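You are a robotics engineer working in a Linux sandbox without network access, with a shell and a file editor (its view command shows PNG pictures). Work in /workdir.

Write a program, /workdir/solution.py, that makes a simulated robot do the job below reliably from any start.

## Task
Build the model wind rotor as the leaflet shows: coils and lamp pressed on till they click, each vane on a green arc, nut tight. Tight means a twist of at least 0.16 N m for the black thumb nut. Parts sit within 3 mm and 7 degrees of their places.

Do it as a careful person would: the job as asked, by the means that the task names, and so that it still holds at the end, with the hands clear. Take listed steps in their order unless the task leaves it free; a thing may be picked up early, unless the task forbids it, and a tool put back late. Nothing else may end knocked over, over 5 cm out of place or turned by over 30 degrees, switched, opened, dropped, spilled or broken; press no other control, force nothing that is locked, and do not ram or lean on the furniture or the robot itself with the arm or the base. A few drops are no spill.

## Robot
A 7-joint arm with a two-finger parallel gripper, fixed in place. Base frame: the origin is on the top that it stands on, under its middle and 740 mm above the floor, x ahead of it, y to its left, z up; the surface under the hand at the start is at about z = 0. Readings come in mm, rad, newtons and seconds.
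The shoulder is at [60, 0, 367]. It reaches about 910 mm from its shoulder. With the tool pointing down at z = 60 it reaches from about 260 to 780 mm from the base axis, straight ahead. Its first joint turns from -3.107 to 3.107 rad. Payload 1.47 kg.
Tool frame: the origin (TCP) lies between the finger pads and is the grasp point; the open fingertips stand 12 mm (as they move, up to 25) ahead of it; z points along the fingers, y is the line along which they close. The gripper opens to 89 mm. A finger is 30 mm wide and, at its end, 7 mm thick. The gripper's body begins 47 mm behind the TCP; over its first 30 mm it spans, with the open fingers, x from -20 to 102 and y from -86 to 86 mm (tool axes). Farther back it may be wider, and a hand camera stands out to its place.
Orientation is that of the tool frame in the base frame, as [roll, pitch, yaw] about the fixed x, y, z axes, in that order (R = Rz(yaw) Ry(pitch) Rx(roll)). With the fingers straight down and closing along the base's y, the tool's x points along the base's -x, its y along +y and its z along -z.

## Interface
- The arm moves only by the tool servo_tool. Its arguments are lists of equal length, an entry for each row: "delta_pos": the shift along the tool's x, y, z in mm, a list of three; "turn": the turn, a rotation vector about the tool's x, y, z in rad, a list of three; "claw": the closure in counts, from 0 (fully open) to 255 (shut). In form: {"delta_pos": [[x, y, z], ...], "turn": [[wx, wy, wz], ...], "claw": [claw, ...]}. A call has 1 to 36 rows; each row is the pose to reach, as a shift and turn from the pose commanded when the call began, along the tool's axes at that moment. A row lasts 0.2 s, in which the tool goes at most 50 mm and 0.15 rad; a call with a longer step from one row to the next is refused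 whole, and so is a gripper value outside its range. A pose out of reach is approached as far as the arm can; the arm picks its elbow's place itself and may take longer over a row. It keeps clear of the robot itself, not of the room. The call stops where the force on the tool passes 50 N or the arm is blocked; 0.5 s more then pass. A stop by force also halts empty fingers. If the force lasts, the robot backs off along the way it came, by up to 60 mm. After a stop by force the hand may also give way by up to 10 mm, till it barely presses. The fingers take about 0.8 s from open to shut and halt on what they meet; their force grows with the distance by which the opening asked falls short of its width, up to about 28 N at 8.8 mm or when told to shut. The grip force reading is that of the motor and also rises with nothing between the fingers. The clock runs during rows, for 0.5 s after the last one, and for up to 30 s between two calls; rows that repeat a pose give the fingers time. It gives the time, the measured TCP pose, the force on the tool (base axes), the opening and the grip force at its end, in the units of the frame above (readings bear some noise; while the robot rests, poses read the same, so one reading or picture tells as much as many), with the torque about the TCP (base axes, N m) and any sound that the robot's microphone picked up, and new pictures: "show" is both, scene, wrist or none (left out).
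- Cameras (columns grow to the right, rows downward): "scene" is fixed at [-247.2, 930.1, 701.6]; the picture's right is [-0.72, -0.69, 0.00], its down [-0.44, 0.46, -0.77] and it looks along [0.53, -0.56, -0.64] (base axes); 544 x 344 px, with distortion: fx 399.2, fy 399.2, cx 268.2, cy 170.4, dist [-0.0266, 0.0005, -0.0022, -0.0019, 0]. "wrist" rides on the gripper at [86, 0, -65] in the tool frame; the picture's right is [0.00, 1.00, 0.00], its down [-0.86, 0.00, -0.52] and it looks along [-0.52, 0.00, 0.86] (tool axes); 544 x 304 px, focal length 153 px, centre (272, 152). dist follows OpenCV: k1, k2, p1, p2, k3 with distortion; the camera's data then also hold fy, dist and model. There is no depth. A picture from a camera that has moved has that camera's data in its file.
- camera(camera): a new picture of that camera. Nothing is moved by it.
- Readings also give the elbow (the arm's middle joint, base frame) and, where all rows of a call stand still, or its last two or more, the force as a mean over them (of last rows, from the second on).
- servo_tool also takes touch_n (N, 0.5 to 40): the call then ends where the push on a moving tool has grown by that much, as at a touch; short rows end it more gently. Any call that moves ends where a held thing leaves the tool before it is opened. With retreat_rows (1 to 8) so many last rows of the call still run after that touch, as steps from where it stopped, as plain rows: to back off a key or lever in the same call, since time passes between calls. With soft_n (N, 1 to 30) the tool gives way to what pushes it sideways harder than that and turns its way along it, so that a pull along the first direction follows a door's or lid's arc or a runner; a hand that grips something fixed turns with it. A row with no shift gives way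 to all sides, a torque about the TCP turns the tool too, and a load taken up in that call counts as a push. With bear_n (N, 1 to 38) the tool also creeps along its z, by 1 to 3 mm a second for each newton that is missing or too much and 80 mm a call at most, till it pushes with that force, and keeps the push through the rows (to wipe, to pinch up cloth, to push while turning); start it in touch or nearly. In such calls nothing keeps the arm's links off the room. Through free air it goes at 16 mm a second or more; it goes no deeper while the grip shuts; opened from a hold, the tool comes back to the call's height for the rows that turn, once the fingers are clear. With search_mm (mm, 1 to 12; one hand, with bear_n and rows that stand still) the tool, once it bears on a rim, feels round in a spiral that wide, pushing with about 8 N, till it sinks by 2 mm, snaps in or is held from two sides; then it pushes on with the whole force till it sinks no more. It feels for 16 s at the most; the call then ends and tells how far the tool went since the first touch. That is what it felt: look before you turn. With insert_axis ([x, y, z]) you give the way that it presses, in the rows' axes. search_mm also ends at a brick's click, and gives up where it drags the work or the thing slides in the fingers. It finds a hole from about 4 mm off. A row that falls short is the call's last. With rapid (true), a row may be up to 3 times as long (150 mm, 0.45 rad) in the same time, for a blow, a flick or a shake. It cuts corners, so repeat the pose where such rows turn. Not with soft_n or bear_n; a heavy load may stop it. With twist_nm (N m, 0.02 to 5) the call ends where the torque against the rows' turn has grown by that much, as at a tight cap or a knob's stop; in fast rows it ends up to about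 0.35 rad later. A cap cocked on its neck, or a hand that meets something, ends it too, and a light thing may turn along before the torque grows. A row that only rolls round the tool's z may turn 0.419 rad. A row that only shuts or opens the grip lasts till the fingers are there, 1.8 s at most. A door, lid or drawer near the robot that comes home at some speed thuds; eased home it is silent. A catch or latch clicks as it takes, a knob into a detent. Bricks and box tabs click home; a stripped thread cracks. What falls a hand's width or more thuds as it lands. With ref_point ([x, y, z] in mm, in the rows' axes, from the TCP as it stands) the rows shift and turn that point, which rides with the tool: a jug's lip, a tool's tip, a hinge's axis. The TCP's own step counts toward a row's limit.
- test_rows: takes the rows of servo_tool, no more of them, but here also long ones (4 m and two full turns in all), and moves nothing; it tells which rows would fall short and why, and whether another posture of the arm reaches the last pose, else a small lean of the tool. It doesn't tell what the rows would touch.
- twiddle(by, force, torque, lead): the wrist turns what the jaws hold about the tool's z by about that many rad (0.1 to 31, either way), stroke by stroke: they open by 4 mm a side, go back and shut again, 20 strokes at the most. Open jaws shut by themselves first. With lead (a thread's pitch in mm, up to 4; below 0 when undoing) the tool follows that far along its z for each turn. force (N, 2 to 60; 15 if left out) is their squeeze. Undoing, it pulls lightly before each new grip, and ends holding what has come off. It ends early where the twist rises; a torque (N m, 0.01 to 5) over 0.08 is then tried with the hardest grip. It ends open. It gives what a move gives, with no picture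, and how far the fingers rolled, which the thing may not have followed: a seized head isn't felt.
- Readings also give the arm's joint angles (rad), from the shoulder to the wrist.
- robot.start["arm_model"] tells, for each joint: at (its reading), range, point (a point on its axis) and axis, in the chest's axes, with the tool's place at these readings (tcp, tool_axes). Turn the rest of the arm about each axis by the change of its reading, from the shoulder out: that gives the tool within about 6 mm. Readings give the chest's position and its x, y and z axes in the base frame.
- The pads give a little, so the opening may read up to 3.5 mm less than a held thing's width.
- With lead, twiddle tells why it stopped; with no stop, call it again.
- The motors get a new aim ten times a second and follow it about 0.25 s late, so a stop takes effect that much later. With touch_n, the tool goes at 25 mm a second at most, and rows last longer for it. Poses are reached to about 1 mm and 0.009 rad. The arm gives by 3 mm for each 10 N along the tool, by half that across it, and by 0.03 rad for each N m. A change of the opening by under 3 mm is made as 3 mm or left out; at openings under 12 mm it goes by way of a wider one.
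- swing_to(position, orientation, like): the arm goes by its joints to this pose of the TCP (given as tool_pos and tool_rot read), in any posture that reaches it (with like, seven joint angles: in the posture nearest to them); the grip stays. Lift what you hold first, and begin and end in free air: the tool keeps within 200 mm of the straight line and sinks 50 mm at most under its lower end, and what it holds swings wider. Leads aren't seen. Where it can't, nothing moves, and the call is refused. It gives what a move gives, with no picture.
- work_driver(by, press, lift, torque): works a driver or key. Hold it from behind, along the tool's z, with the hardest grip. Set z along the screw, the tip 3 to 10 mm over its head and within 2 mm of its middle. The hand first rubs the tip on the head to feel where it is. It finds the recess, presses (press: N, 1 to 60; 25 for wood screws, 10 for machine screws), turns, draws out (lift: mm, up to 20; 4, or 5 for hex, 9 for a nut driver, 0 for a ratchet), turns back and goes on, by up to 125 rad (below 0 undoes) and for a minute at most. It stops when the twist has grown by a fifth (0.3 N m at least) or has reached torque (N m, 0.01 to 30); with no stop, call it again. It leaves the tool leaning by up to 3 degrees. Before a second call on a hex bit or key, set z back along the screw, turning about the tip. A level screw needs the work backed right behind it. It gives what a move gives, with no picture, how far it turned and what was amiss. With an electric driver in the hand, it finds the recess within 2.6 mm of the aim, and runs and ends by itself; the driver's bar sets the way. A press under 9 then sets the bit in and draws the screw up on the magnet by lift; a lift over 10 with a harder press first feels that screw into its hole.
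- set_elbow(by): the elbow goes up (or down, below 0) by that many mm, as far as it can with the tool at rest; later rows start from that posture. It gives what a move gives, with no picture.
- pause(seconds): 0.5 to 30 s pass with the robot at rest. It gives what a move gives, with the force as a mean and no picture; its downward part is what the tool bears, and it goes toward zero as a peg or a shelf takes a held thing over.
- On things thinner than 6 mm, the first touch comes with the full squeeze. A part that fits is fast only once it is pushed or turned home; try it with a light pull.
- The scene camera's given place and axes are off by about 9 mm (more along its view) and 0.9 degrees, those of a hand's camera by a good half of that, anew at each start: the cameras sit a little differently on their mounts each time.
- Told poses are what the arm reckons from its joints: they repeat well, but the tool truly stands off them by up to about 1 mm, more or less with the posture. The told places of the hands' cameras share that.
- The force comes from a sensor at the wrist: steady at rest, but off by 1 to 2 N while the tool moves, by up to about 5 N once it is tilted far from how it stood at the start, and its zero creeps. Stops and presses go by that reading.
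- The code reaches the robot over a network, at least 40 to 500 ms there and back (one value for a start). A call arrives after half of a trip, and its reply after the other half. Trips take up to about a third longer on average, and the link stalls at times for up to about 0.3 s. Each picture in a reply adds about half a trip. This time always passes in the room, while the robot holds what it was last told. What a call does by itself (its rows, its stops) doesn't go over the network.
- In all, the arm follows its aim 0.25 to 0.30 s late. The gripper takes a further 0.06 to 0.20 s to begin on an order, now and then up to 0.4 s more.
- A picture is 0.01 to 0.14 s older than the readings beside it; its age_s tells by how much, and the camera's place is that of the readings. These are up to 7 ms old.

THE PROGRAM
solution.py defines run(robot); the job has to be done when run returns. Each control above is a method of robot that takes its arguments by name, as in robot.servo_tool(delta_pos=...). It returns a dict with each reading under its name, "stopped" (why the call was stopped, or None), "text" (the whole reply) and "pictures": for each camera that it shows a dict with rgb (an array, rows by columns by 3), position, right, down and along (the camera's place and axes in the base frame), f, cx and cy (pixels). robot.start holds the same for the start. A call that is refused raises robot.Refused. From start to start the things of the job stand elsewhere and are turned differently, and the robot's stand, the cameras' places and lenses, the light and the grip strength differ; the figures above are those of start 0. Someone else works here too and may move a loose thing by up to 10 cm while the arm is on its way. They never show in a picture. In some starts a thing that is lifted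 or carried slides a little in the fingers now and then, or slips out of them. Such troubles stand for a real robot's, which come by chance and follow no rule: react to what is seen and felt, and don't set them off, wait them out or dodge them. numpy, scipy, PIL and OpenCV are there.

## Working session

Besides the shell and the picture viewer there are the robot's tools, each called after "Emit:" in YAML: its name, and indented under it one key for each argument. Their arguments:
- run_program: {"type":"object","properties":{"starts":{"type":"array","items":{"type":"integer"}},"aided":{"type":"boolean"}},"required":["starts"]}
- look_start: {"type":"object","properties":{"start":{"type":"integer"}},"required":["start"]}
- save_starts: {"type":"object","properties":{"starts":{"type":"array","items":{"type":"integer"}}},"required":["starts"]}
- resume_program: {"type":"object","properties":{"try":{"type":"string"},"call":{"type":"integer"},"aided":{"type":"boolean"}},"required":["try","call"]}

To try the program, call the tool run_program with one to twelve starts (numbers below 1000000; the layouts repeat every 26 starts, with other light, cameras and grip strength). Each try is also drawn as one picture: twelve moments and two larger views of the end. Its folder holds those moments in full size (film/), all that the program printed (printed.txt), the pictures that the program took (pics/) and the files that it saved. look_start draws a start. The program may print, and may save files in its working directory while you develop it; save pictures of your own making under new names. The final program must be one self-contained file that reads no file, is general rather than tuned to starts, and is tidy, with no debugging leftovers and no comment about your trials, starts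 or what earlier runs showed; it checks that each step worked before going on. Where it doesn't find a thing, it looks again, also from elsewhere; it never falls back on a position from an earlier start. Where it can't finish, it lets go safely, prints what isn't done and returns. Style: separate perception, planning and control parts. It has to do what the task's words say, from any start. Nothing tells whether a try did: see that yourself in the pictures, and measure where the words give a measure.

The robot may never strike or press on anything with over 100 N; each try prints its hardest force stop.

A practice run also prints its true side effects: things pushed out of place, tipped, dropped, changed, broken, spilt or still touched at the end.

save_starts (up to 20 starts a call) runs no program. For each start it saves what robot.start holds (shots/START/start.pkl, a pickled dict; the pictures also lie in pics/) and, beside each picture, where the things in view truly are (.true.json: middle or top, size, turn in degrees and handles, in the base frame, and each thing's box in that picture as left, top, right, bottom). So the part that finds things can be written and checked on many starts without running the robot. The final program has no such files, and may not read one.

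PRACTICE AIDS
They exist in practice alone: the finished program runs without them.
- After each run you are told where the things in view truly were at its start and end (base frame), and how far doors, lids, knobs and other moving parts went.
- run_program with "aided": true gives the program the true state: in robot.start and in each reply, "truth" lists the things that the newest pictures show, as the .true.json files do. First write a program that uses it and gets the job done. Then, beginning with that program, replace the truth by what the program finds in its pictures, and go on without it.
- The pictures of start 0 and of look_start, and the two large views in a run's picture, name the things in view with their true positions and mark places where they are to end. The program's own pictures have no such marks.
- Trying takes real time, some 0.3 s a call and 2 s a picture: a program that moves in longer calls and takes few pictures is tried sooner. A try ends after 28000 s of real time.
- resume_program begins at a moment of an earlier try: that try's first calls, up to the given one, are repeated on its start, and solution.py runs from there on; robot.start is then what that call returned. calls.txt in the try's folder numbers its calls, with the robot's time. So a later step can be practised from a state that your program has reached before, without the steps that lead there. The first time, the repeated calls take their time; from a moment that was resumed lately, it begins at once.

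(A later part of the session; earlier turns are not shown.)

View /workdir/runs/026_start86/film.png

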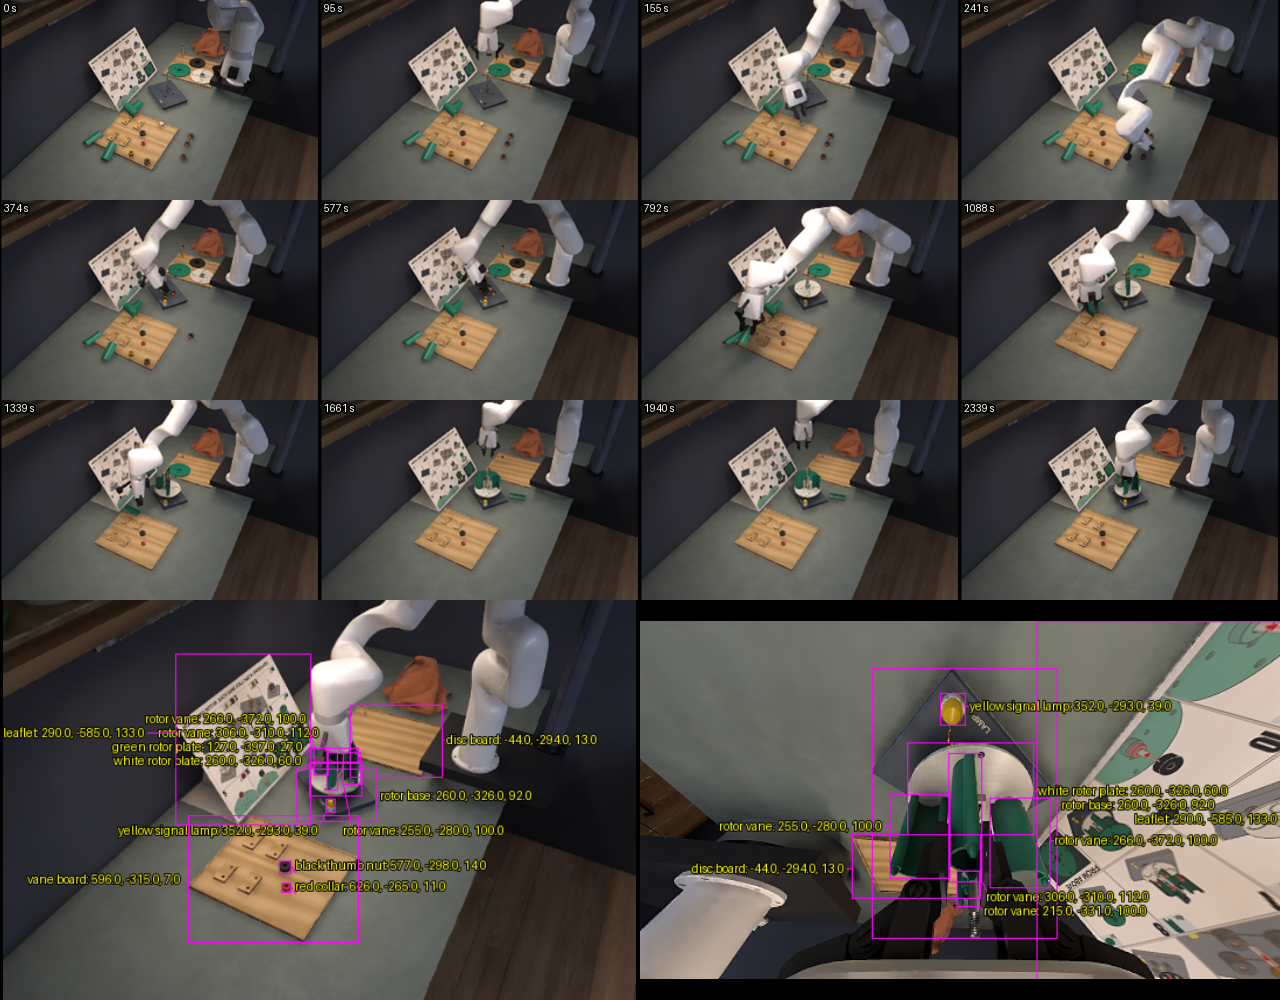

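View /workdir/runs/026_start101/film.png

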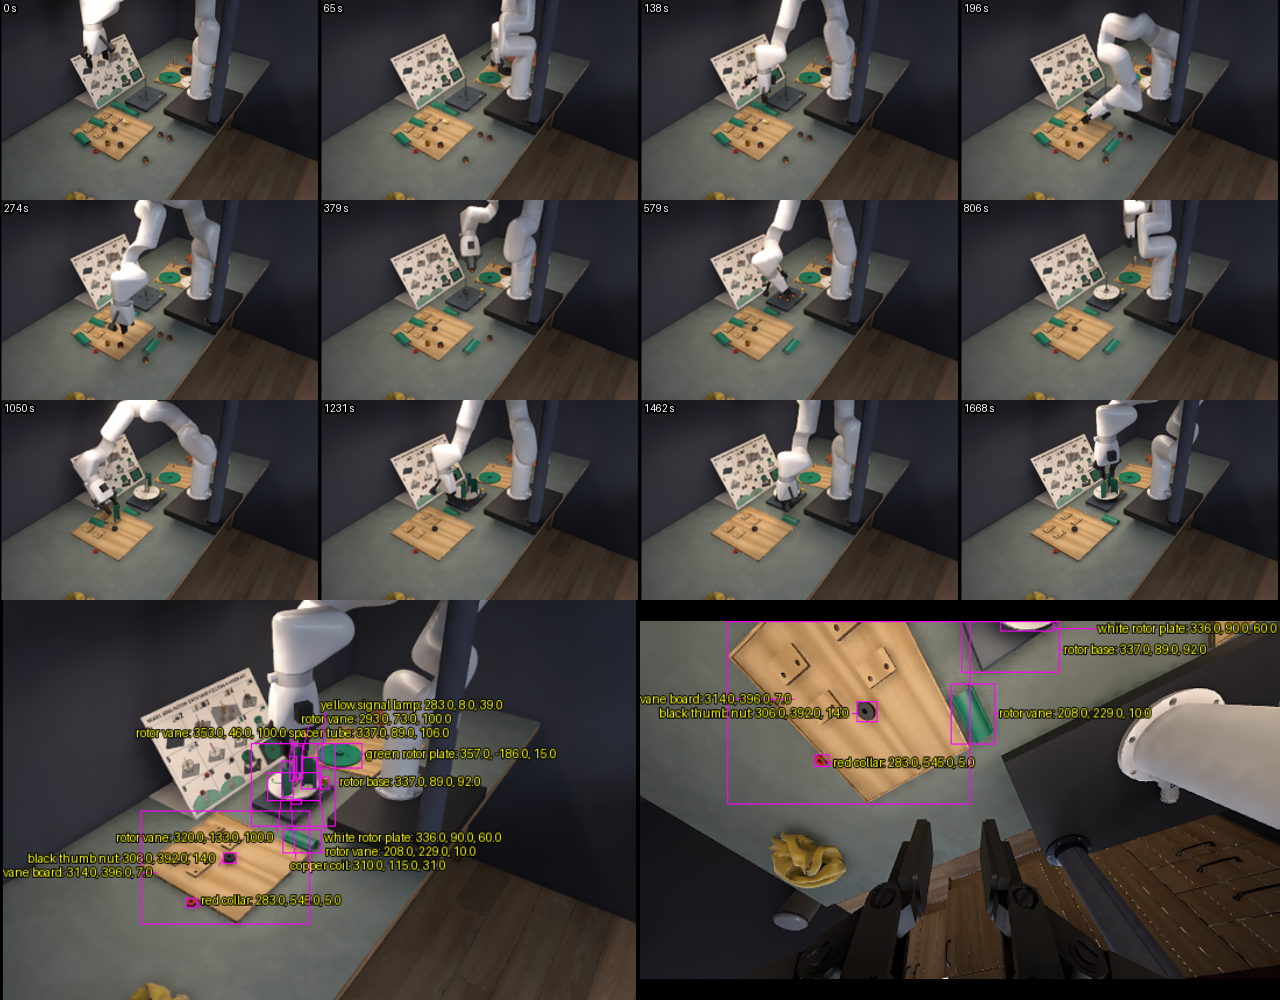

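```bash
cd /workdir; cat src/d_qgrips.py src/e_control.py
```

```text
# ======================================================================================
# Planning: grips, places and viewpoints
# ======================================================================================

PLAY = 10  # how much wider than a part the fingers open


class Grip:
    """The tool's pose in an upright part's frame, given by how far out and up a corner of the fingertips lies."""

    def __init__(self, width, lean, out, up, corner=15, side=0, cost=0.0, roll=0, aside=0):
        axes = tool_down((0, 0, 0), side * DEG, lean * DEG)
        self.pose = shifted(axes, heading(side * DEG) * out + EY * aside + EZ * up - carry(axes, (corner, 0, finger_tip(width))))
        self.pose, self.width, self.cost = self.pose @ spin(EZ * roll * DEG), width, cost


class Grasp:
    """A way to take a thing: a grip, from which the tool may be skewed as far as the shutting fingers put right."""

    def __init__(self, thing, grip, pose, skew):
        self.thing, self.grip, self.cost = thing, grip, grip.cost + 4 * abs(skew) + abs((pose @ grip.pose)[2, 1])
        self.opening = grip.width / math.cos(skew) + 30 * abs(math.tan(skew)) + PLAY
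        self.hold = inverse(thing.pose) @ turned(pose @ grip.pose, EZ * skew, carry(pose @ grip.pose, EZ * 20))
        self.held = inverse(grip.pose)

    @property
    def pose(self):
        return self.thing.pose @ self.hold

    def above(self, distance):
        """The pose from which the open fingers come down on both sides of the thing."""
        return shifted(self.pose, unit(EZ - self.pose[:3, 1] * self.pose[2, 1]) * distance)


def chord_grips(leans, ups, rolls=(0, 12, -12, 25, -25)):
    """Grips on a vane's two posts, also with the pads turned about its length."""
    return [Grip(2 * (POST * math.cos(turn * DEG) + POST_RADIUS), lean, -depth - POST * abs(math.sin(turn * DEG)), up, -15, side + turn,
                 abs(lean - leans[0][0]) / 40 + 1.5 / depth + abs(up - ups[0]) / 60 + (turn / 20) ** 2, roll)
            for lean, roll in leans for depth in (8, 3, 1.3) for up in ups for side in (90, -90) for turn in rolls]


CHORD_GRIPS = chord_grips([(45, 0), (32, 0), (56, 0), (54, 180)], (22, 33, 10))
TOP_GRIPS = [Grip(20, lean, -9 * math.tan(lean * DEG), VANE_END - 18, 0, side, abs(abs(lean) - 12) / 60,
                  aside=(VANE_APEX - POST_RADIUS) / 2) for lean in (12, -12, 0, 20, -20) for side in (0, 180)]
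GRIPS = {LAMP: [Grip(21, 0, 15, 4), Grip(21, 18, 15, 1, cost=0.1)]
         + [Grip(21, lean, out + less, -3, cost=abs(lean - 35) / 60 + less / 6 + 0.2, roll=roll)
            for lean, out, roll in ((35, 16, 0), (45, 13, 0), (55, 9, 0), (54, 9, 180)) for less in (0, 2, 4)],
         COIL: [Grip(26, 20, 12, 2), Grip(26, 33, 14, 2, cost=0.2)],
         BEARING: [Grip(22, 33, 14, 5)], DISC: [Grip(22, 33, 15, 10.5)], WHITE_PLATE: [Grip(32, 33, 15, 7.5)],
         TUBE: [Grip(18, 33, 16, 40), Grip(18, 45, 14, 40, cost=0.4)], VANE: TOP_GRIPS,
         GREEN_PLATE: [Grip(28, lean, 15, 8, side=side, cost=lean / 30) for lean in (0, 10) for side in range(0, 90, 15)],
         COLLAR: [Grip(22, 0, 15, 2), Grip(22, 10, 13, 1.5, cost=0.3)], NUT: [Grip(30, 0, 15, 3)]}
PRESSING = [Grip(0, 0, 15, 0), Grip(0, 20, 0, 0, cost=0.2), Grip(0, 33, 0, 0, cost=0.5)]
LEANS = list(itertools.product((0, 20, 35, 50), (0, 180)))
PULLING = [Grip(0, lean, 0, 0, cost=abs(lean - 20) / 60, roll=roll) for lean, roll in LEANS]


def vane_probes(spread, count):
    """Offsets at which to try a vane's pins, the likeliest first, given how far it may be off along, across and in degrees."""
    grid = itertools.product(np.arange(-4.5, 5, 1.5), np.arange(-3, 4, 1.5), range(-8, 9, 4))
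    return [flat_pose((x, y, 0), twist * DEG) for x, y, twist in sorted(grid, key=lambda off: norm(np.divide(off, spread)))[:count]]


CHORD_PROBES, TOP_PROBES = vane_probes((0.6, 1.1, 3.3), 17), vane_probes((1.3, 0.8, 1.5), 13)
PLATE_PROBES = [spin(EZ * twist * DEG) for twist in (0, 1.2, -1.2, 2.4, -2.4, 3.6, -3.6)]


@functools.lru_cache(maxsize=None)
def standing_grips(shape):
    """Grips with which a part can be stood on a free place, however it stands or lies now."""
    if shape is VANE:
        return CHORD_GRIPS
    usual = GRIPS[shape][0]
    up = carry(usual.pose, (15, 0, finger_tip(usual.width)))[2]
    grips = [Grip(usual.width, lean, min(15, 0.5 * (shape.height - up) / math.tan(lean * DEG + 0.01)), up, cost=lean / 60, roll=roll)
             for lean, roll in LEANS]
    for lean, roll in itertools.product((35, 45, 55), (0, 180)) if shape.radius < 16 else ():
        out = 30 * math.cos(lean * DEG) + 1.5 - shape.radius
        up = min(8, shape.height / 2 - 1) - out * math.tan(lean * DEG)
        grips.append(Grip(usual.width, lean, out, up, cost=1 + abs(lean - 45) / 40, roll=roll))
    return grips


@functools.lru_cache(maxsize=None)
def laying_grips(shape):
    """Grips with which a part that lies can be laid on a free place."""
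    if shape is VANE:
        leans = [(90, 0), (90, 180), (72, 0), (72, 180), (40, 180)]
        return CHORD_GRIPS + chord_grips(leans, (15, 40, 60), (0, 12, -12, 25, -25, 38, -38))
    across = [Grip(GRIPS[shape][0].width, 90 - lean, -depth, shape.height / 2 + up - lean / 5, -15, 0, lean / 60 + 2 / depth, roll)
              for lean, roll in LEANS for depth in (shape.radius - 2.5, 3) for up in (15, 6)]
    lengthwise = [Grip(shape.height, 90, -depth, shape.height / 2, 0, 0, 0.3 + abs(aside) / 20 + 0.5 / depth, roll, aside)
                  for roll in (90, -90) for aside in (0, 6, -6, 10, -10) for depth in (shape.radius - 3, 0.5)]
    return across + lengthwise


def alike(thing):
    """The poses at which a thing looks and fits as it does at its own."""
    if thing.shape is VANE:
        return [thing.pose, thing.pose @ spin(EY * math.pi)]
    if thing.shape in SLABS:
        return [thing.pose @ turn for turn in turns(4)]
    poses = [thing.pose]
    if thing.shape is not LAMP:
        poses.append(thing.pose @ make_pose(EZ * thing.shape.height, rotation(EX * math.pi)))
    if thing.upright:
        return [pose @ turn for pose in poses for turn in turns(24) if pose[2, 2] > 0]
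    return [make_pose(place_of(pose), axes_from(pose[:3, 2], EZ)) @ spin(EZ * roll * DEG)
            for pose in poses for roll in (0, 14, -14, 28, -28)]


def effort(scene, poses, opening, ignore=()):
    """How tight and awkward these poses are for the hand and the arm; infinite where they won't do."""
    total = 0.0
    for pose in poses:
        room = scene.clearance(pose, opening, None, 20, ignore)
        if room < 0.3:
            return math.inf
        total += 3 / (room + 1) - 3 / 21 + strain(posture(pose))
    return total / len(poses) + sum(max(np.divide(difference(poses[0], mishap), (170, 0.45))) < 1 for mishap in scene.mishaps)


def best_first(options, effort_of):
    """Yields the items of (cost, item) pairs by cost plus effort, and works an effort out only when it matters."""
    heap = sorted((cost, k, False, item) for k, (cost, item) in enumerate(options))
    while heap and heap[0][0] < math.inf:
        cost, k, whole, item = heapq.heappop(heap)
        if whole:
            yield item
        else:
            heapq.heappush(heap, (cost + effort_of(item), k, True, item))


class Goal:
    """Seats on an anchor, how high above them a part first meets a pin or a hole, and how high it is let go."""

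    def __init__(self, anchor, seats, rise, drop=0.0):
        self.anchor, self.seats, self.rise, self.drop = anchor, seats, rise, drop

    def seat_of(self, thing):
        """The pose of the seat on which the thing has come down, if any."""
        for pose in (self.anchor.pose @ seat for seat in self.seats):
            off = thing.middle - carry(pose, thing.shape.middle)
            if thing.upright and norm(off[:2]) < 3.5 and -6 < off[2] < 3 + self.drop / 3:
                return pose
        return None

    def ranked(self, scene, load, opening):
        """Yields (effort, seat) for the seats that the load can be brought to, the best first."""
        def total(k):
            efforts[k] = effort(scene, column(ends[k], heights), opening)
            return efforts[k]

        heights, efforts = np.linspace(self.drop, self.rise + 10, 3 + int(self.rise / 30)), {}
        ends = [self.anchor.pose @ seat @ inverse(load.pose) for seat in self.seats]
        postures = [posture(shifted(end, EZ * self.drop)) for end in ends]
        for k in best_first([(strain(joints), k) for k, joints in enumerate(postures) if joints is not None], total):
            if scene.is_open(shifted(ends[k], EZ * heights[-1]), opening, load):
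                yield efforts[k], self.seats[k]

    def effort(self, scene, shape, grip):
        """The least effort of bringing a part in this grip to a seat."""
        return next(self.ranked(scene, Thing(shape, inverse(grip.pose)), grip.width + PLAY), [math.inf])[0]


def all_grasps(thing, grips, most_skew):
    return [Grasp(thing, grip, pose, skew * DEG) for pose in alike(thing) for grip in grips
            if (pose @ grip.pose)[2, 2] < -0.3 for skew in ([0] if thing.upright else range(-most_skew, most_skew + 1, 13))]


def taking_effort(scene, grasp):
    taking = effort(scene, [grasp.above(distance) for distance in (0.7, 8, 25, 50)], grasp.opening, [grasp.thing])
    shutting = np.arange(grasp.grip.width, grasp.opening - 3, 12) if taking < math.inf else ()
    return taking if all(scene.is_free([grasp.above(0.7)], opening, None, 0.3, [grasp.thing]) for opening in shutting) else math.inf


def grasps(scene, things, grips, goal, most_skew, most_cost=math.inf):
    """Yields the grasps with which one of the things can be brought to the goal, the best first."""
    @functools.lru_cache(maxsize=None)
    def placing(grip):
        return goal.effort(scene, things[0].shape, grip)

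    def total(grasp):
        taking = taking_effort(scene, grasp)
        return taking + placing(grasp.grip) if taking < math.inf else taking

    options = [(grasp.cost, grasp) for thing in things if not scene.covers(thing)
               for grasp in all_grasps(thing, grips, most_skew) if grasp.cost < most_cost]
    return (grasp for grasp in itertools.islice(best_first(options, total), 30) if scene.is_open(grasp.above(45), grasp.opening))


def stopover(scene, shape, anchor, seats, grips, rise, drop):
    """A goal made of those seats that are free and from which one of the grips takes the part again."""
    def serves(thing):
        return (scene.room(thing, 5, scene.all(TABLE, VANE_BOARD, DISC_BOARD)) >= 5
                and any(taking_effort(scene, grasp) < 2.5 + len(scene.mishaps) for grasp in all_grasps(thing, grips, 0)))

    return Goal(anchor, [seat for seat in seats if serves(Thing(shape, anchor.pose @ seat))], rise, drop)


def crowding(scene, points, spared=None):
    """How hemmed in these places are: about 1 where the hand just has room."""
    total = 0
    for thing in scene.things[1:]:
        is_board = thing.shape in (VANE_BOARD, DISC_BOARD)
        room = np.min([solid.distance(carry(inverse(thing.pose), points)) for solid in thing.shape.solids[is_board:]], 0)
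        total += (min(130, 45 + thing.top[2] * (not is_board)) / room.clip(1)) ** 4 * (thing is not spared)
    return total


def remoteness(points):
    return abs(apart(points, SHOULDER) - 430) / 120


def free_spots(scene, near):
    """The three handiest flat places with room round them, among the things on the table."""
    grid = np.array([(x, y, 0.0) for x, y in itertools.product(*(range(low, high, 15) for low, high in zip(*WORKSPACE)))])
    known = Delaunay(np.concatenate([thing.points[:, :2] for thing in scene.all(STAND, VANE_BOARD, DISC_BOARD)]))
    grid = grid[known.find_simplex(grid[:, :2]) >= 0]
    grid[:, 2] = scene.floor(grid)
    bother = apart(grid, near) / 400 + remoteness(grid) ** 2 + crowding(scene, grid) + 100 * (grid[:, 2] > BOARD_TOP + 1)
    spots = []
    for _ in range(3):
        spots.append(make_pose(grid[bother.argmin()]))
        bother[apart(grid, place_of(spots[-1])) < 60] = math.inf
    return spots


def pulls(scene, thing):
    """Yields (pose of the shut fingers on the thing, shift) for sliding it to a handier place, the best first."""
    def bother(shift):
        return remoteness(thing.middle + shift) ** 3 + crowding(scene, thing.middle + shift, thing) ** 0.5

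    def slides(shift):
        way = steps(thing.pose, shifted(thing.pose, shift), 3, 1)
        return all(Thing(thing.shape, shifted(pose, EZ)).gap(other, 0.1) > least for other, least in gaps.items() for pose in way)

    gaps = {other: thing.gap(other, 0.1) - 0.7 for other in scene.things[1:] if other is not thing and other.shape is not BACKDROP}
    shifts = [heading(azimuth(thing.pose[:3, 2]) + angle) * length for angle in np.arange(0, 360, 10) * DEG for length in (25, 50, 100)]
    crests = [thing.top + thing.pose[:3, 2] * along for along in ((0, 28, -28) if thing.shape is VANE else [0])]
    touches = [(finger.cost, make_pose(crest) @ turn @ finger.pose) for finger in PULLING for turn in turns(24) for crest in crests]
    better = [shift for shift in sorted(shifts, key=bother) if bother(shift) < bother(0)]
    for shift in itertools.islice(filter(slides, better), 8):
        def trouble(pose):
            return effort(scene, column(pose, (0, -4, 30)) + [shifted(pose, shift * share) for share in (0.3, 0.6, 1)], 0, [thing])

        ahead = [(cost - carry(pose, EZ * finger_tip(0)) @ unit(shift) / 60, pose) for cost, pose in touches]
        yield from ((pose, shift) for pose in itertools.islice(best_first(ahead, trouble), 2))


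def detours(scene, things, goal=None):
    """Yields (things, grips, stopover, most skew) for bringing one of the things to where it stands, or lies, better."""
    shape, spots = things[0].shape, free_spots(scene, things[0].middle)
    onward = [grip for grip in GRIPS[shape] if not goal or goal.effort(scene, shape, grip) < math.inf]
    if shape is VANE:
        stand = stopover(scene, shape, scene.all(VANE_BOARD)[0], HOLDER_SEATS, onward, PIN_LENGTH, 0)
    else:
        stand = stopover(scene, shape, scene.table, [spot @ turn for spot in spots for turn in turns(12)], onward, 9, 9)
    yield things, standing_grips(shape), stand, 0 if shape is VANE else 13
    lying = [thing for thing in things if not thing.upright]
    if lying:
        as_now = shifted(lying[0].pose, -at_height(lying[0].middle, lying[0].points[:, 2].min()))
        seats = [spot @ turn @ pose for spot in spots for turn in turns(8) for pose in lying_poses(shape) + alike(Thing(shape, as_now))[:2]]
        handy = sorted(standing_grips(shape), key=lambda grip: grip.cost)[:20]
        yield lying, laying_grips(shape), stopover(scene, shape, scene.table, seats, handy, 6, 6), 13 if shape is VANE else 26


def turnings(scene, goal):
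    """Yields (grasp on a built vane, angle) for turning the rotor, if the goal's seats on it are hard to reach as it stands."""
    def motion(angle):
        return turned(np.eye(4), EZ * angle, goal.anchor.middle)

    def placing(angle):
        scene.shift(goal.anchor, motion(angle))
        least = min(grip.cost + goal.effort(scene, VANE, grip) for grip in TOP_GRIPS)
        scene.shift(goal.anchor, motion(-angle))
        return least

    def turning(option):
        grasp, angle = option
        way = [motion(angle * share) @ grasp.above(height) for share in (1 / 3, 2 / 3, 1) for height in (0, 50)]
        return taking_effort(scene, grasp) + effort(scene, way, grasp.opening, scene.built(VANE))

    now = placing(0)
    after = {angle: placing(angle) for angle in np.array([30, -30, 60, -60, 90, -90]) * DEG if now > 1.5}
    options = [(least + abs(angle) / 3 + grasp.cost, (grasp, angle)) for angle, least in after.items() if least + 1 < now
               for vane in scene.built(VANE) for grasp in all_grasps(vane, TOP_GRIPS, 0)]
    return best_first(options, turning)


def viewpoints(point, height, offset, joints):
    """Yields tool poses that high above the point and that far beside it, the handiest first."""
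    def bother(pose):
        angles = posture(pose)
        return math.inf if angles is None else strain(angles) + 0.3 * abs(angles[6] - joints[6])

    outward, options = azimuth(point - SHOULDER), []
    for side, lean in itertools.product(outward + np.arange(-150, 151, 30) * DEG, np.array([0, 15, 30, 45, -20, -35]) * DEG):
        pose = tool_down(point + EZ * height - heading(side) * offset, side)
        options.append((3 * abs(lean), turned(pose, heading(outward - math.pi / 2) * lean, point)))
    return best_first(options, bother)


# ======================================================================================
# Control
# ======================================================================================

class Setback(Exception):
    """A step did not work as planned."""


class Surprise(Setback):
    """A thing has slipped or moved, through no fault of the plan."""


class Arm:
    """Turns poses in the base frame into the robot's rows, and keeps its latest readings."""

    def __init__(self, robot):
        self.robot, self.claw, self.clicks, self.holds, self.trail = robot, 0, 0, 0, []
        self.read(robot.start)

    def read(self, reply):
        self.aim = self.pose = make_pose(reply["tool_pos"], Rotation.from_euler("xyz", reply["tool_rot"]).as_matrix())
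        self.force, self.torque = np.array(reply["ft_force"], float), np.array(reply["torque"], float)
        self.opening, self.joints, self.reply = reply["opening"], np.array(reply["joint angles"]), reply
        self.trail.append(self.pose)
        self.listen(reply)
        DBG.reply(reply)  #DBG
        if self.holds and (self.opening < self.holds / 2 or "left the tool" in reply["text"]):
            self.holds = 0
            raise Surprise("a part slipped out of the fingers")

    def listen(self, reply):
        self.clicks += sum(row.count("snap") for row in reply.get("text", "").splitlines() if row.startswith("heard"))

    def act(self, control, **arguments):
        self.read(getattr(self.robot, control)(**arguments))

    def rows(self, poses):
        local = [inverse(self.aim) @ pose for pose in poses]
        return dict(delta_pos=[place_of(pose).tolist() for pose in local], turn=[rotvec(pose).tolist() for pose in local],
                    claw=[self.claw] * len(poses))

    def reaches(self, poses):
        reply = self.robot.test_rows(**self.rows(poses[::-1][::1 + len(poses) // 36][::-1]))
        if "would fall short" in reply: DBG.say(reply["would fall short"][:200], posture(poses[-1]))  #DBG
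        return "would fall short" not in reply

    def send(self, poses, **options):
        """Makes one call and tells whether its rows ran to their end."""
        self.act("servo_tool", **self.rows(poses), **options)
        done = not self.reply["stopped"] and "out of reach" not in self.reply["text"]
        if done and "bear_n" not in options:
            self.aim = blend(poses[-1], self.pose, 0.2 if norm(self.force) < 4 else 0)
        return done

    def follow(self, poses, speed=200.0, **options):
        """Goes through the poses and tells whether the tool got to the last."""
        rows = []
        for pose in poses:
            last = rows[-1] if rows else self.aim
            if pose is poses[-1] or max(np.divide(difference(last, pose), (1.5, 0.01))) > 1:
                rows += steps(last, pose, speed * 0.2, 0.12)
        while rows:
            count = len(list(itertools.takewhile(lambda row: difference(self.aim, row)[1] < 2.2, rows[:36])))
            if not self.send(rows[:count], **options):
                return False
            rows = rows[count:]
        return True

    def move(self, pose, speed=100.0):
        if not self.follow([pose], speed):
            raise Setback("the arm was stopped on its way")

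    def feel(self, pose, force=4.0, speed=25.0, **options):
        """Moves slowly, ending at a touch; tells whether the tool got there untouched."""
        return self.follow([pose], speed, touch_n=force, **options)

    def search(self, force, radius):
        """Bears down and feels round for a hole."""
        self.send([self.aim] * 2, bear_n=force, search_mm=radius, insert_axis=(-self.aim[2, :3]).tolist())

    def roll(self, angle, **options):
        """Turns the tool about its own axis."""
        self.send([self.aim @ spin(EZ * part) for part in np.linspace(0, angle, 2 + int(abs(angle) / 0.2))[1:]], **options)

    def trim(self, pose):
        """Takes out what the tool stands off the pose, in free air."""
        for _ in range(3):
            if max(np.divide(difference(self.pose, pose), (0.55, 0.006))) > 1:
                self.aim = blend(self.aim, self.pose, 0.7)
                self.feel(pose, 6)

    def open_to(self, opening):
        claw = int(np.clip(round(255 * (1 - opening / 90)), 0, 255))
        if claw != self.claw:
            self.claw = claw
            self.send([self.aim])

    def swing(self, pose, joints):
        angles = Rotation.from_matrix(pose[:3, :3]).as_euler("xyz")
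        self.act("swing_to", position=place_of(pose).tolist(), orientation=angles.tolist(), like=joints.tolist())
        if self.reply["stopped"]:
            raise Setback("the arm was stopped on its way")
        if abs(self.joints - joints).max() > .5: DBG.say('POSTURE', self.joints, joints, place_of(pose))  #DBG
        self.aim, self.trail = pose, [pose]

    def cross(self, poses):
        """Goes along the poses by the joints, which keeps the elbow up; tells whether the arm could."""
        for piece in np.array_split(poses, 1 + len(poses) // 14):
            try:
                self.swing(piece[-1], posture(piece[-1]))
            except self.robot.Refused as why:
                DBG.say('swing refused', why, self.joints, posture(piece[-1]))  #DBG
                if not self.reaches(list(piece)):
                    return False
                if not self.follow(list(piece)):
                    raise Setback("the arm was stopped on its way")
        return True

    def picture(self):
        reply = self.robot.camera(camera="wrist")
        self.listen(reply)
        DBG.picture(self, reply)  #DBG
        return reply["pictures"]["wrist"]
```

```bash
cd /workdir; cat src/d_planning.py src/b_parts.py
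```

```text
# ======================================================================================
# Planning: the arm's postures, free room and routes
# ======================================================================================

SHOULDER = np.array([60.0, 0.0, 367.0])
UPPER_ARM, FOREARM, WRIST = np.array([[52.5, 0, 293], [-77.5, 0, 342.5], [-76, 0, 247]])
LOWEST_JOINTS = np.array([-2.9, -1.5, -1, 0.62, -1.5, -1.55, -2.97])
HIGHEST_JOINTS = np.array([2.9, 1.9, 1, 3.23, 1.5, 2.95, 2.97])
FOLDED = 3.155  # the elbow's end stop; the arm gets a little closer still by tilting its elbow aside
ARM_RADIUS, CEILING, ROUTE_MARGIN = 50.0, 310.0, 20.0
FOREARM_BALLS = np.concatenate([[(0, 30, 0), (0, -30, 0)], np.linspace((-77.5, 0, 70), FOREARM, 8)])
HOUSING_BALLS = np.array([(0, -48, 0), (0, -45, -40), (0, -25, -90)])
WRIST_BALLS = np.array([(-76, 0, -25), (-76, 0, 10), (-38, 0, 0)])
SLABS = {VANE_BOARD: BOARD_TOP, DISC_BOARD: BOARD_TOP, BASE: BASE_TOP, DISC: 8.6, WHITE_PLATE: PLATE, GREEN_PLATE: PLATE}
SIDESTEPS = [np.zeros(3)] + [heading(k * math.pi / 4) * length for length in (35, 70) for k in range(8)]


def arm_chain(joints):
    """The middles of balls that fill the arm from its elbow on, and the tool's pose, at these joint angles."""
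    turns = [rotation(axis * angle) for axis, angle in zip((EZ, EY, EZ, EY, EZ, EY, EZ), joints)]
    upper = turns[0] @ turns[1] @ turns[2]
    fore = upper @ turns[3]
    last = fore @ turns[4] @ turns[5]
    elbow = SHOULDER + upper @ UPPER_ARM
    wrist = elbow + fore @ FOREARM
    balls = [elbow + FOREARM_BALLS @ fore.T, wrist + HOUSING_BALLS @ (fore @ turns[4]).T, wrist + WRIST_BALLS @ last.T]
    return np.concatenate(balls), make_pose(wrist + last @ WRIST, last @ turns[6] * [-1, -1, 1])


def posture(pose):
    """The joint angles, elbow up and wrist unflipped, that give the tool this pose; else None."""
    x, y, z, tcp = pose[:3].T
    roll = np.linspace(-math.pi, math.pi, 121)
    offset = np.outer(np.cos(roll), x) - np.outer(np.sin(roll), y)
    wrist = tcp - WRIST[2] * z + WRIST[0] * offset - SHOULDER
    upper, fore, span = norm(UPPER_ARM), norm(FOREARM), norm(wrist)
    swing, slope = np.arctan2(wrist[:, 1], wrist[:, 0]), np.arccos(wrist[:, 2] / span)
    at_shoulder = np.arccos(((upper ** 2 + span ** 2 - fore ** 2) / (2 * upper * span)).clip(-1, 1))
    at_wrist = np.arccos(((fore ** 2 + span ** 2 - upper ** 2) / (2 * fore * span)).clip(-1, 1))
    lift = slope - at_shoulder - math.atan2(UPPER_ARM[0], UPPER_ARM[2])
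    pitch = slope + at_wrist - math.atan2(FOREARM[0], FOREARM[2])
    along = heading(swing) * np.sin(pitch)[:, None] + np.outer(np.cos(pitch), EZ)
    side, hinge = heading(swing + math.pi / 2), np.cross(offset, z)
    twist = np.arctan2((hinge * np.cross(along, side)).sum(1), (hinge * side).sum(1))
    bend = np.arctan2((offset * along).sum(1), along @ z)
    joints = np.column_stack([swing, lift, 0 * roll, pitch - lift, twist, bend, roll])
    misfit = (along * hinge).sum(1)
    roots = np.flatnonzero(misfit[:-1] * misfit[1:] <= 0)
    if not len(roots):
        return None
    k = roots[np.abs(twist[roots]).argmin()]
    found = joints[k] + (joints[k + 1] - joints[k]) * misfit[k] / (misfit[k] - misfit[k + 1] + 1e-15)
    return found if np.all((found > LOWEST_JOINTS) & (found < HIGHEST_JOINTS)) and norm(wrist[k, :2]) > 80 else None


def tool_down(position, side, lean=0.0):
    """The tool pointing down with its camera toward the heading side, and leaning that way."""
    return flat_pose(position, side) @ spin(EY * lean) @ spin(EX * math.pi)


def high_posture(joints, radius):
    """A posture with the tool high up and pointing down, and the first and the last joint as in these."""
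    raised = posture(tool_down(at_height(SHOULDER + EX * radius, CEILING), 0))
    return np.concatenate([joints[:1], raised[1:6], joints[6:]])


def strain(joints):
    """How awkward a posture is: 0 at ease, about 1 near a limit."""
    elbow = max(0, 1.1 - joints[3]) + 4 * max(0, joints[3] - 2.95) + 3 * (joints[3] > FOLDED)
    return elbow + (joints[4] / 1.3) ** 4 + 3 * max(0, 0.35 - abs(joints[5])) + (joints[6] / 2.9) ** 8


class Scene:
    """What is known to stand on the table, and the tool's poses at which something went wrong."""

    def __init__(self):
        self.table, self.stand = Thing(TABLE, np.eye(4)), Thing(STAND, np.eye(4))
        self.things, self.mishaps = [self.table, self.stand], []

    def all(self, *shapes):
        return [thing for thing in self.things if thing.shape in shapes]

    def loose(self, *shapes):
        return [thing for thing in self.all(*shapes) if not thing.carrier]

    def built(self, *shapes):
        return [thing for thing in self.all(*shapes) if thing.carrier]

    def screens(self, thing):
        """The things that may hide this one."""
        return [other for other in self.things if other is not thing and other.shape not in (TABLE, BACKDROP, VANE_BOARD, DISC_BOARD)
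                and apart(other.middle, thing.middle) < other.shape.size + thing.shape.size + 80]

    def shift(self, thing, motion):
        """Moves a thing and all that is built on it."""
        thing.pose = motion @ thing.pose
        for rider in self.things:
            if rider.carrier is thing:
                self.shift(rider, motion)

    def drag(self, board, motion):
        """Moves a board or the base, and all that lies on it or is built on it."""
        for thing in self.loose(*GRIPS):
            if thing.gap(board, 3) < 3:
                thing.pose, thing.views = motion @ thing.pose if self.floor(thing.middle) else thing.pose, []
        self.shift(board, motion)

    def floor(self, points):
        """The height of the topmost flat face under each point."""
        heights = np.zeros(np.shape(points)[:-1])
        for slab in self.all(*SLABS):
            inside = slab.shape.solids[0].distance(carry(inverse(slab.pose), points) * [1, 1, 0] + EZ) < 0
            heights = np.maximum(heights, inside * (slab.pose[2, 3] + SLABS[slab.shape]))
        return heights

    def is_taken(self, thing):
        """Whether something known fills the place where this part is thought to be."""
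        return (thing.points[:, 2].min() < -7 or any(thing.gap(other, 1) < -3 for other in self.all(BACKDROP))
                or any(thing.gap(other, 1) < -3 - 3 * (other.shape in SLABS) or norm(thing.middle - other.middle) < 8
                       for other in self.screens(thing) if other.shape is not BASE))

    def rest(self, thing):
        """Raises a thing that was seen to reach into what it lies on."""
        if not thing.level and not (thing.shape is VANE and thing.upright):
            depth = -min(thing.gap(floor, 0.1) for floor in self.all(TABLE, VANE_BOARD, DISC_BOARD))
            thing.pose = shifted(thing.pose, EZ * depth)

    def covers(self, thing):
        """Whether another loose thing lies on this one."""
        lifted = [Thing(thing.shape, shifted(thing.pose, EZ * height)) for height in (6, 12, 18)]
        return any(other.middle[2] > thing.middle[2] and min(body.gap(other, 1) for body in lifted) < -0.8
                   for other in self.screens(thing) if not other.upright)

    def room(self, body, limit, ignore=()):
        for thing in self.things:
            if limit > 0 and thing not in ignore:
                limit = body.gap(thing, limit)
        return limit

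    def clearance(self, pose, opening, load=None, limit=30.0, ignore=(), joints=None):
        """The free room round the hand, the arm and a load, which is a thing posed in the tool's frame."""
        joints = posture(pose) if joints is None else joints
        if joints is None:
            return -math.inf
        limit = self.room(Thing(hand_shape(round(opening)), pose), limit, ignore)
        if load:
            limit = self.room(Thing(load.shape, pose @ load.pose), limit, ignore)
        balls = arm_chain(joints)[0]
        for thing in self.things:
            if thing.pose[2, 3] + thing.shape.height > 100:
                room = thing.shape.distance(carry(inverse(thing.pose), balls), 90) - ARM_RADIUS
                limit = min(limit, 4 * room + 10 if thing.shape is BACKDROP else room)  # the backdrop has its own margin
        return limit

    def is_free(self, poses, opening, load, margin, ignore=()):
        return all(self.clearance(pose, opening, load, margin, ignore) >= margin for pose in poses)

    def exits(self, pose, opening, load=None):
        """Ways into free room as (corner, end): straight up or, failing that, first aside."""
        margin = np.clip(self.clearance(pose, opening, load) - 1, 0.1, 5)
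        for aside in SIDESTEPS:
            ends = [shifted(pose, aside)]
            if not self.is_free(steps(pose, ends[0], 18, 1), opening, load, margin):
                continue
            while ends[-1][2, 3] < CEILING - 5:
                above = shifted(ends[-1], EZ * min(45, CEILING - ends[-1][2, 3]))
                if not self.is_free(steps(ends[-1], above, 23, 1), opening, load, margin):
                    break
                ends.append(above)
            found = [(ends[0], end) for end in ends if self.is_free([end], opening, load, ROUTE_MARGIN)]
            if found:
                return found
        return []

    def route(self, start, goal, opening, load=None):
        """The lowest free way as (way out, legs by the joints, way in), or None."""
        def leg(first, last):
            joints = np.linspace(first, last, 2 + int(norm((last - first) * [1.5, 1.5, 1, 1, 1, 1, 0.6]) / 0.11))
            return [arm_chain(angles)[1] for angles in joints[1:]]

        pairs = sorted(itertools.product(self.exits(start, opening, load), self.exits(goal, opening, load)),
                       key=lambda pair: sum(end[2, 3] ** 2 for _, end in pair))
        for stops, radius in [((), 0)] + list(itertools.product(([0.5], [0, 1]), (380, 300, 460))):
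            for way_out, way_in in pairs:
                first, last = posture(way_out[1]), posture(way_in[1])
                postures = [first] + [high_posture(first + (last - first) * share, radius) for share in stops] + [last]
                legs = [leg(*ends) for ends in zip(postures, postures[1:])]
                legs[-1][-1] = way_in[1]
                if self.is_free(sum(legs, []), opening, load, ROUTE_MARGIN):
                    return way_out, legs, way_in
        return None

    def way_back(self, joints, opening, load=None):
        """Free postures that lead from an unusual posture to a usual one high up; none if there is no such way."""
        outward = azimuth(place_of(arm_chain(joints)[1]) - SHOULDER) * np.eye(7)[0]
        ways = [np.linspace(joints, high_posture(outward, radius), 17)[1:] for radius in (380, 460, 300)]
        return next((way for way in ways if all(self.clearance(arm_chain(angles)[1], opening, load, joints=angles) > 10 for angles in way)), [])

    def is_open(self, pose, opening, load=None):
        """Whether a way leads from the pose to high above the table."""
        return self.route(pose, arm_chain(high_posture(posture(pose), 300))[1], opening, load) is not None


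# ======================================================================================
# Models of the kit's parts, the furniture and the hand
# ======================================================================================

ANY, DARK, LIGHT, GREEN = range(4)  # what tells the inner side of an edge from the outer


class Edge:
    """A crease or a printed line: points, their tangents and the ways that lead outward."""

    def __init__(self, points, tangents, outward, cue):
        self.rows, self.cue = np.stack(np.broadcast_arrays(points, tangents, outward), 1), cue

    def seen_from(self, eye):
        return self.rows


class Flank:
    """The outlines of a cone with foot and head at (radius, z), where its normal's y exceeds facing."""

    def __init__(self, foot, head, at=(0, 0), cue=ANY, facing=-2.0):
        foot, head = np.array(foot, float), np.array(head, float)
        self.profile = foot + np.outer(shares(norm(head - foot) / 3), head - foot)
        self.slope, self.at, self.cue, self.facing = unit(head - foot), at_height(at, 0), cue, facing

    def seen_from(self, eye):
        eye = eye - self.at
        (radius, z), (dr, dz) = self.profile[0], self.slope
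        cosine = (radius * dz - (z - eye[2]) * dr) / (dz * max(norm(eye[:2]), 1e-6))
        sides = [np.zeros((0, 3, 3))]
        for sign in (-1, 1) if abs(cosine) < 1 else ():
            out = heading(azimuth(eye) + sign * math.acos(cosine))
            points = self.at + np.outer(self.profile[:, 0], out) + np.outer(self.profile[:, 1], EZ)
            if out[1] > self.facing:
                sides.append(np.stack(np.broadcast_arrays(points, out * dr + EZ * dz, out * dz - EZ * dr), 1))
        return np.concatenate(sides)


def shares(count):
    count = max(2, int(count))
    return (np.arange(count) + 0.5) / count


def circle(radius, z, at=(0, 0), cue=ANY):
    out = heading(2 * math.pi * shares(np.clip(2.4 * radius, 12, 72)))
    return Edge(out * radius + at_height(at, z), np.cross(EZ, out), out, cue)


def line(a, b, outward, cue=ANY):
    a, b = np.array(a, float), np.array(b, float)
    return Edge(a + np.outer(shares(min(norm(b - a) / 2.5, 30)), b - a), unit(b - a), outward, cue)


def rectangle(x, y, z, cue=ANY):
    return [edge for s in (1, -1) for edge in (line((s * x, 2 - y, z), (s * x, y - 2, z), s * EX, cue),
                                               line((2 - x, s * y, z), (x - 2, s * y, z), s * EY, cue))]


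class Shape:
    """The solids that a thing is made of and the edges that it shows, in its own frame."""

    def __init__(self, name, solids, edges=()):
        self.name, self.solids, self.edges = name, solids, edges
        skeletons = [solid.skeleton() for solid in solids]
        self.points = np.concatenate(skeletons)
        self.core = np.concatenate([0.75 * points + 0.25 * points.mean(0) for points in skeletons])[::1 + len(self.points) // 100]
        self.lows, self.highs = np.swapaxes([(points.min(0) - 2, points.max(0) + 2) for points in skeletons], 0, 1)
        self.bounds = Box(self.points.min(0), self.points.max(0))
        self.middle = (self.bounds.low + self.bounds.high) / 2
        self.size = norm(self.points - self.middle).max()
        self.radius, self.height = norm(self.points[:, :2]).max(), self.bounds.high[2]

    def hides(self, points, eye, skin=0.25):
        return np.any([solid.hides(points, eye, skin) for solid in self.solids], 0)

    def distance(self, points, limit):
        points = points[((points > self.bounds.low - limit) & (points < self.bounds.high + limit)).all(1)]
        if not len(points):
            return limit
        near = ((points.max(0) > self.lows - limit) & (points.min(0) < self.highs + limit)).all(1)
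        return min([limit] + [solid.distance(points).min() for solid in itertools.compress(self.solids, near)])


class Thing:
    """A shape at a pose. Once it is built in, it has a carrier; once it is looked at closely, views and their credit."""

    def __init__(self, shape, pose):
        self.shape, self.pose, self.carrier, self.views, self.credit = shape, pose, None, [], 0.0

    @property
    def points(self):
        return carry(self.pose, self.shape.points)

    @property
    def top(self):
        return at_height(self.middle, self.points[:, 2].max())

    @property
    def level(self):
        return abs(self.pose[2, 2]) > 0.9999

    @property
    def middle(self):
        return carry(self.pose, self.shape.middle)

    @property
    def upright(self):
        return abs(self.pose[2, 2]) > 0.9

    def gap(self, other, limit):
        """The least distance to another thing, or the limit if that is less."""
        if math.dist(self.middle, other.middle) > self.shape.size + other.shape.size + limit:
            return limit
        mine = inverse(other.pose) @ self.pose
        limit = other.shape.distance(carry(mine, self.shape.points), limit)
        return self.shape.distance(carry(inverse(mine), other.shape.points), limit) if limit > 0 else limit


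def ring(name, radius, height, bore, cue=ANY):
    edges = [circle(radius, height), circle(bore, height, cue=cue), circle(radius, 0), circle(bore, 0),
             Flank((radius, 1), (radius, height - 1))]
    return Shape(name, [Rod(radius, 0, height)], edges)


def lying_poses(shape):
    """The ways in which a part lies along x, with its middle over the origin."""
    height = (shape.bounds.high - shape.middle)[1]
    return [make_pose(EZ * height, axes_from(EX, x)) @ make_pose(-shape.middle) for x in ((EY, -EY) if shape is VANE else [EZ])]


def plate_holes():
    return [circle(3.15, PLATE, heading(k * math.pi / 2) * (SLOT + s * POST)) for k in range(4) for s in (1, -1)]


def base_shape():
    solids = [Box((-100, -75, 0), (100, 75, BASE_TOP - 2)), Box((-97, -72, 0), (97, 72, BASE_TOP)), Rod(3.8, BASE_TOP, SHAFT_TOP)]
    edges = rectangle(100, 75, BASE_TOP - 2) + [Flank((3.8, BASE_TOP + 3), (3.8, SHAFT_TOP - 3)), circle(3.1, SHAFT_TOP)]
    for pin in COIL_PINS + [LAMP_PIN]:
        solids.append(Rod(3, BASE_TOP, PIN_TOP, pin))
        edges.append(Flank((3.3, BASE_TOP + 1), (3.0, PIN_TOP - 3), pin))
    return Shape("base", solids, edges)


def vane_shape():
    """Two posts with a pin at each end, and a bent wall between them that bulges toward y."""
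    bend, centre = 19.0, np.array([0, VANE_APEX - 19.0, 0])
    solids = [Box((bend - 2.2, -4, -VANE_END), (bend - 0.3, 4, VANE_END), flat_pose(centre, math.pi / 2 + angle))
              for angle in np.linspace(-0.87, 0.87, 5)]
    edges = [Flank((bend, 2 - VANE_END), (bend, VANE_END - 2), centre, GREEN, facing=0.35)]
    wall, around = heading(math.pi / 2 + np.linspace(-1.05, 1.05, 14)), heading(2 * math.pi * shares(10))
    for end, radius in itertools.product((EZ, -EZ), (bend, bend - 2)):
        edges.append(Edge(centre + wall * radius + end * VANE_END, np.cross(EZ, wall), end, GREEN))
    for post in (POST * EX, -POST * EX):
        solids += [Rod(POST_RADIUS, -VANE_END, VANE_END, post), Rod(2.5, -VANE_TIP, VANE_TIP, post)]
        edges.append(Flank((POST_RADIUS, 2 - VANE_END), (POST_RADIUS, VANE_END - 2), post, GREEN))
        for s in (1, -1):
            edges.append(Edge(post + around * POST_RADIUS + s * EZ * VANE_END, np.cross(EZ, around), s * EZ, GREEN))
            edges.append(Flank((2.8, s * (VANE_END + 2.2) - 2), (2.8, s * (VANE_END + 2.2) + 2), post, GREEN))
    return Shape("vane", solids, edges)


def board_shape(name, holders, pegs):
    x, y = 135, 155.3
    solids = [Box((-x, -y, 0), (x, y, BOARD_TOP))] + [Rod(3.5, BOARD_TOP, 27, peg) for peg in pegs]
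    for s in (1, -1):
        solids += [Box((s * x, -y, 0), (s * (x - 3.8), y, 10)), Box((-x, s * y, 0), (x, s * (y - 3.8), 10))]
    solids += [Box((-28.3, -10.2, -9), (28.3, 22.3, 0), make_pose(holder)) for holder in holders]
    holes = [circle(3.4, holder[2], holder + s * POST * EX, DARK) for holder in holders for s in (1, -1)]
    return Shape(name, solids, rectangle(x, y, 10) + holes)


def leaflet_shapes():
    """A card that leans back from its foot, toward y; and the room round it, the wall and its shelf, to be kept out of."""
    face = make_pose((0, 0, 5.7), rotation(EX * 60.3 * DEG))
    edges = [line(*carry(face, [(s * 211, 5, 0), (s * 211, 150, 0)]), s * EX, LIGHT) for s in (1, -1)]
    edges.append(line(*carry(face, [(-205, 0, 0), (205, 0, 0)]), -EY, LIGHT))
    return (Shape("leaflet", [Box((-211, 0, -6), (211, 301, 0), face)], edges),
            Shape("backdrop", [Box((-222, 10, -60), (222, 312, 8), face), Box((-900, 180, 0), (900, 600, 600)),
                               Box((-900, -165, 672), (900, 600, 900))]))


def finger_tip(opening):
    """How far ahead of the TCP the fingers end."""
    return math.sqrt(55 ** 2 - (opening / 2 - 8.9) ** 2) - 29.5


@functools.lru_cache(maxsize=None)
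def hand_shape(opening, whole=True):
    """The whole hand, or what its own camera sees of it."""
    half, tip = opening / 2, finger_tip(opening)
    solids = [Box((-20, -50, -125), (30, 50, -47))]
    if whole:
        solids += [Rod(44, -250, -125), Box((-58, -19, -117), (-20, 19, -78)), Box((-38, -45, -125), (38, 45, -77)),
                   Box((73, -15, -97), (102, 15, -62)), Box((30, -15, -130), (90, 15, -90))]
    for s in (1, -1):
        solids += [Box((-15, s * half, tip - 10), (15, s * (half + 7), tip)),
                   Box((-15, s * half, tip - 40), (15, s * (half + 13), tip - 10)),
                   Box((-15, s * (half + 2), tip - 58), (15, s * (half + 26), tip - 40)),
                   Box((-15, s * (half + 2), -95), (15, s * (half + 42), tip - 58))]
    return Shape("hand", solids)


BASE_TOP, PIN_TOP, SHAFT_TOP, BOARD_TOP, PLATE = 22.0, 35.0, 185.0, 6.0, 6.0
SLOT, POST, POST_RADIUS, VANE_APEX, VANE_END, VANE_TIP = 46.0, 17.0, 4.4, 15.1, 43.0, 48.6
PIN_LENGTH = VANE_TIP - VANE_END
COIL_PINS = [np.array([26.3 * a, 26.3 * b, BASE_TOP]) for a in (1, -1) for b in (1, -1)]
LAMP_PIN = np.array([80.6, -56.2, BASE_TOP])
HOLDERS = [np.array([x, y, 14.3]) for x in (60, -60) for y in (25, 95)]
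HOLDER_SEATS = [make_pose(holder + EZ * VANE_END) @ turn for holder in HOLDERS for turn in turns(2)]

BASE, VANE = base_shape(), vane_shape()
VANE_HOLES = Shape("holes", [Box((-25, -8, -VANE_TIP), (25, 8, -VANE_END))], [circle(3.3, -VANE_END, s * POST * EX, DARK) for s in (1, -1)])
COIL, BEARING, TUBE = ring("coil", 12.9, 18, 4.9), ring("bearing", 10.8, 21, 4.75, DARK), ring("spacer tube", 8.8, 71, 4.5)
COLLAR, NUT = ring("collar", 10.8, 9, 4.7), ring("thumb nut", 14.8, 15, 4.25)
LAMP = Shape("lamp", [Rod(10.8, 0, 14), Rod(9.1, 14, 24), Rod(6.8, 24, 32)],
             [circle(10.8, 0), circle(4, 0), circle(10.8, 14), circle(6.8, 32), Flank((10.8, 1), (10.8, 13.5)),
              Flank((9.2, 15), (9.1, 24)), Flank((9.1, 24.5), (6.8, 32))])
DISC = Shape("magnet disc", [Rod(52, 0, 8), Box((-11.1, -11.1, 8), (11.1, 11.1, 28))],
             [circle(52, 8), circle(4.2, 28)] + rectangle(11.1, 11.1, 28)
             + [circle(9.4, 8.6, heading((k + 0.5) * math.pi / 4) * 37) for k in range(8)])
WHITE_PLATE = Shape("white plate", [Rod(72, 0, PLATE), Box((-15.9, -15.9, PLATE), (15.9, 15.9, 18))],
                    [circle(72.3, PLATE)] + rectangle(15.9, 15.9, 18) + rectangle(11.4, 11.4, 18) + plate_holes())
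GREEN_PLATE = Shape("green plate", [Rod(72, 0, PLATE), Rod(13.8, PLATE, 18)],
                    [circle(72, PLATE), circle(13.8, 18), circle(4.45, 18)] + plate_holes())
VANE_BOARD, DISC_BOARD = board_shape("vane board", HOLDERS, []), board_shape("disc board", [], [(85, 110.5)])
LEAFLET, BACKDROP = leaflet_shapes()
FURNITURE = [VANE_BOARD, DISC_BOARD, BASE]
KIT = [GREEN_PLATE, WHITE_PLATE, DISC, LAMP, BEARING, NUT, COLLAR, TUBE] + 4 * [VANE, COIL]
ROTOR = Shape("rotor", [Rod(73, 43, 149), Rod(15, 149, SHAFT_TOP)])
TABLE = Shape("table", [Box((-2000, -2000, -100), (2000, 2000, 0))])
STAND = Shape("robot's stand", [Box((-125, -125, 58), (145, 215, 100)), Box((-125, -70, 0), (90, 160, 58)),
                                Rod(32, 100, 900, (-85, 170)), Rod(88, 100, 330, (60, 0)), Rod(60, 330, 375, (60, 0))])
```

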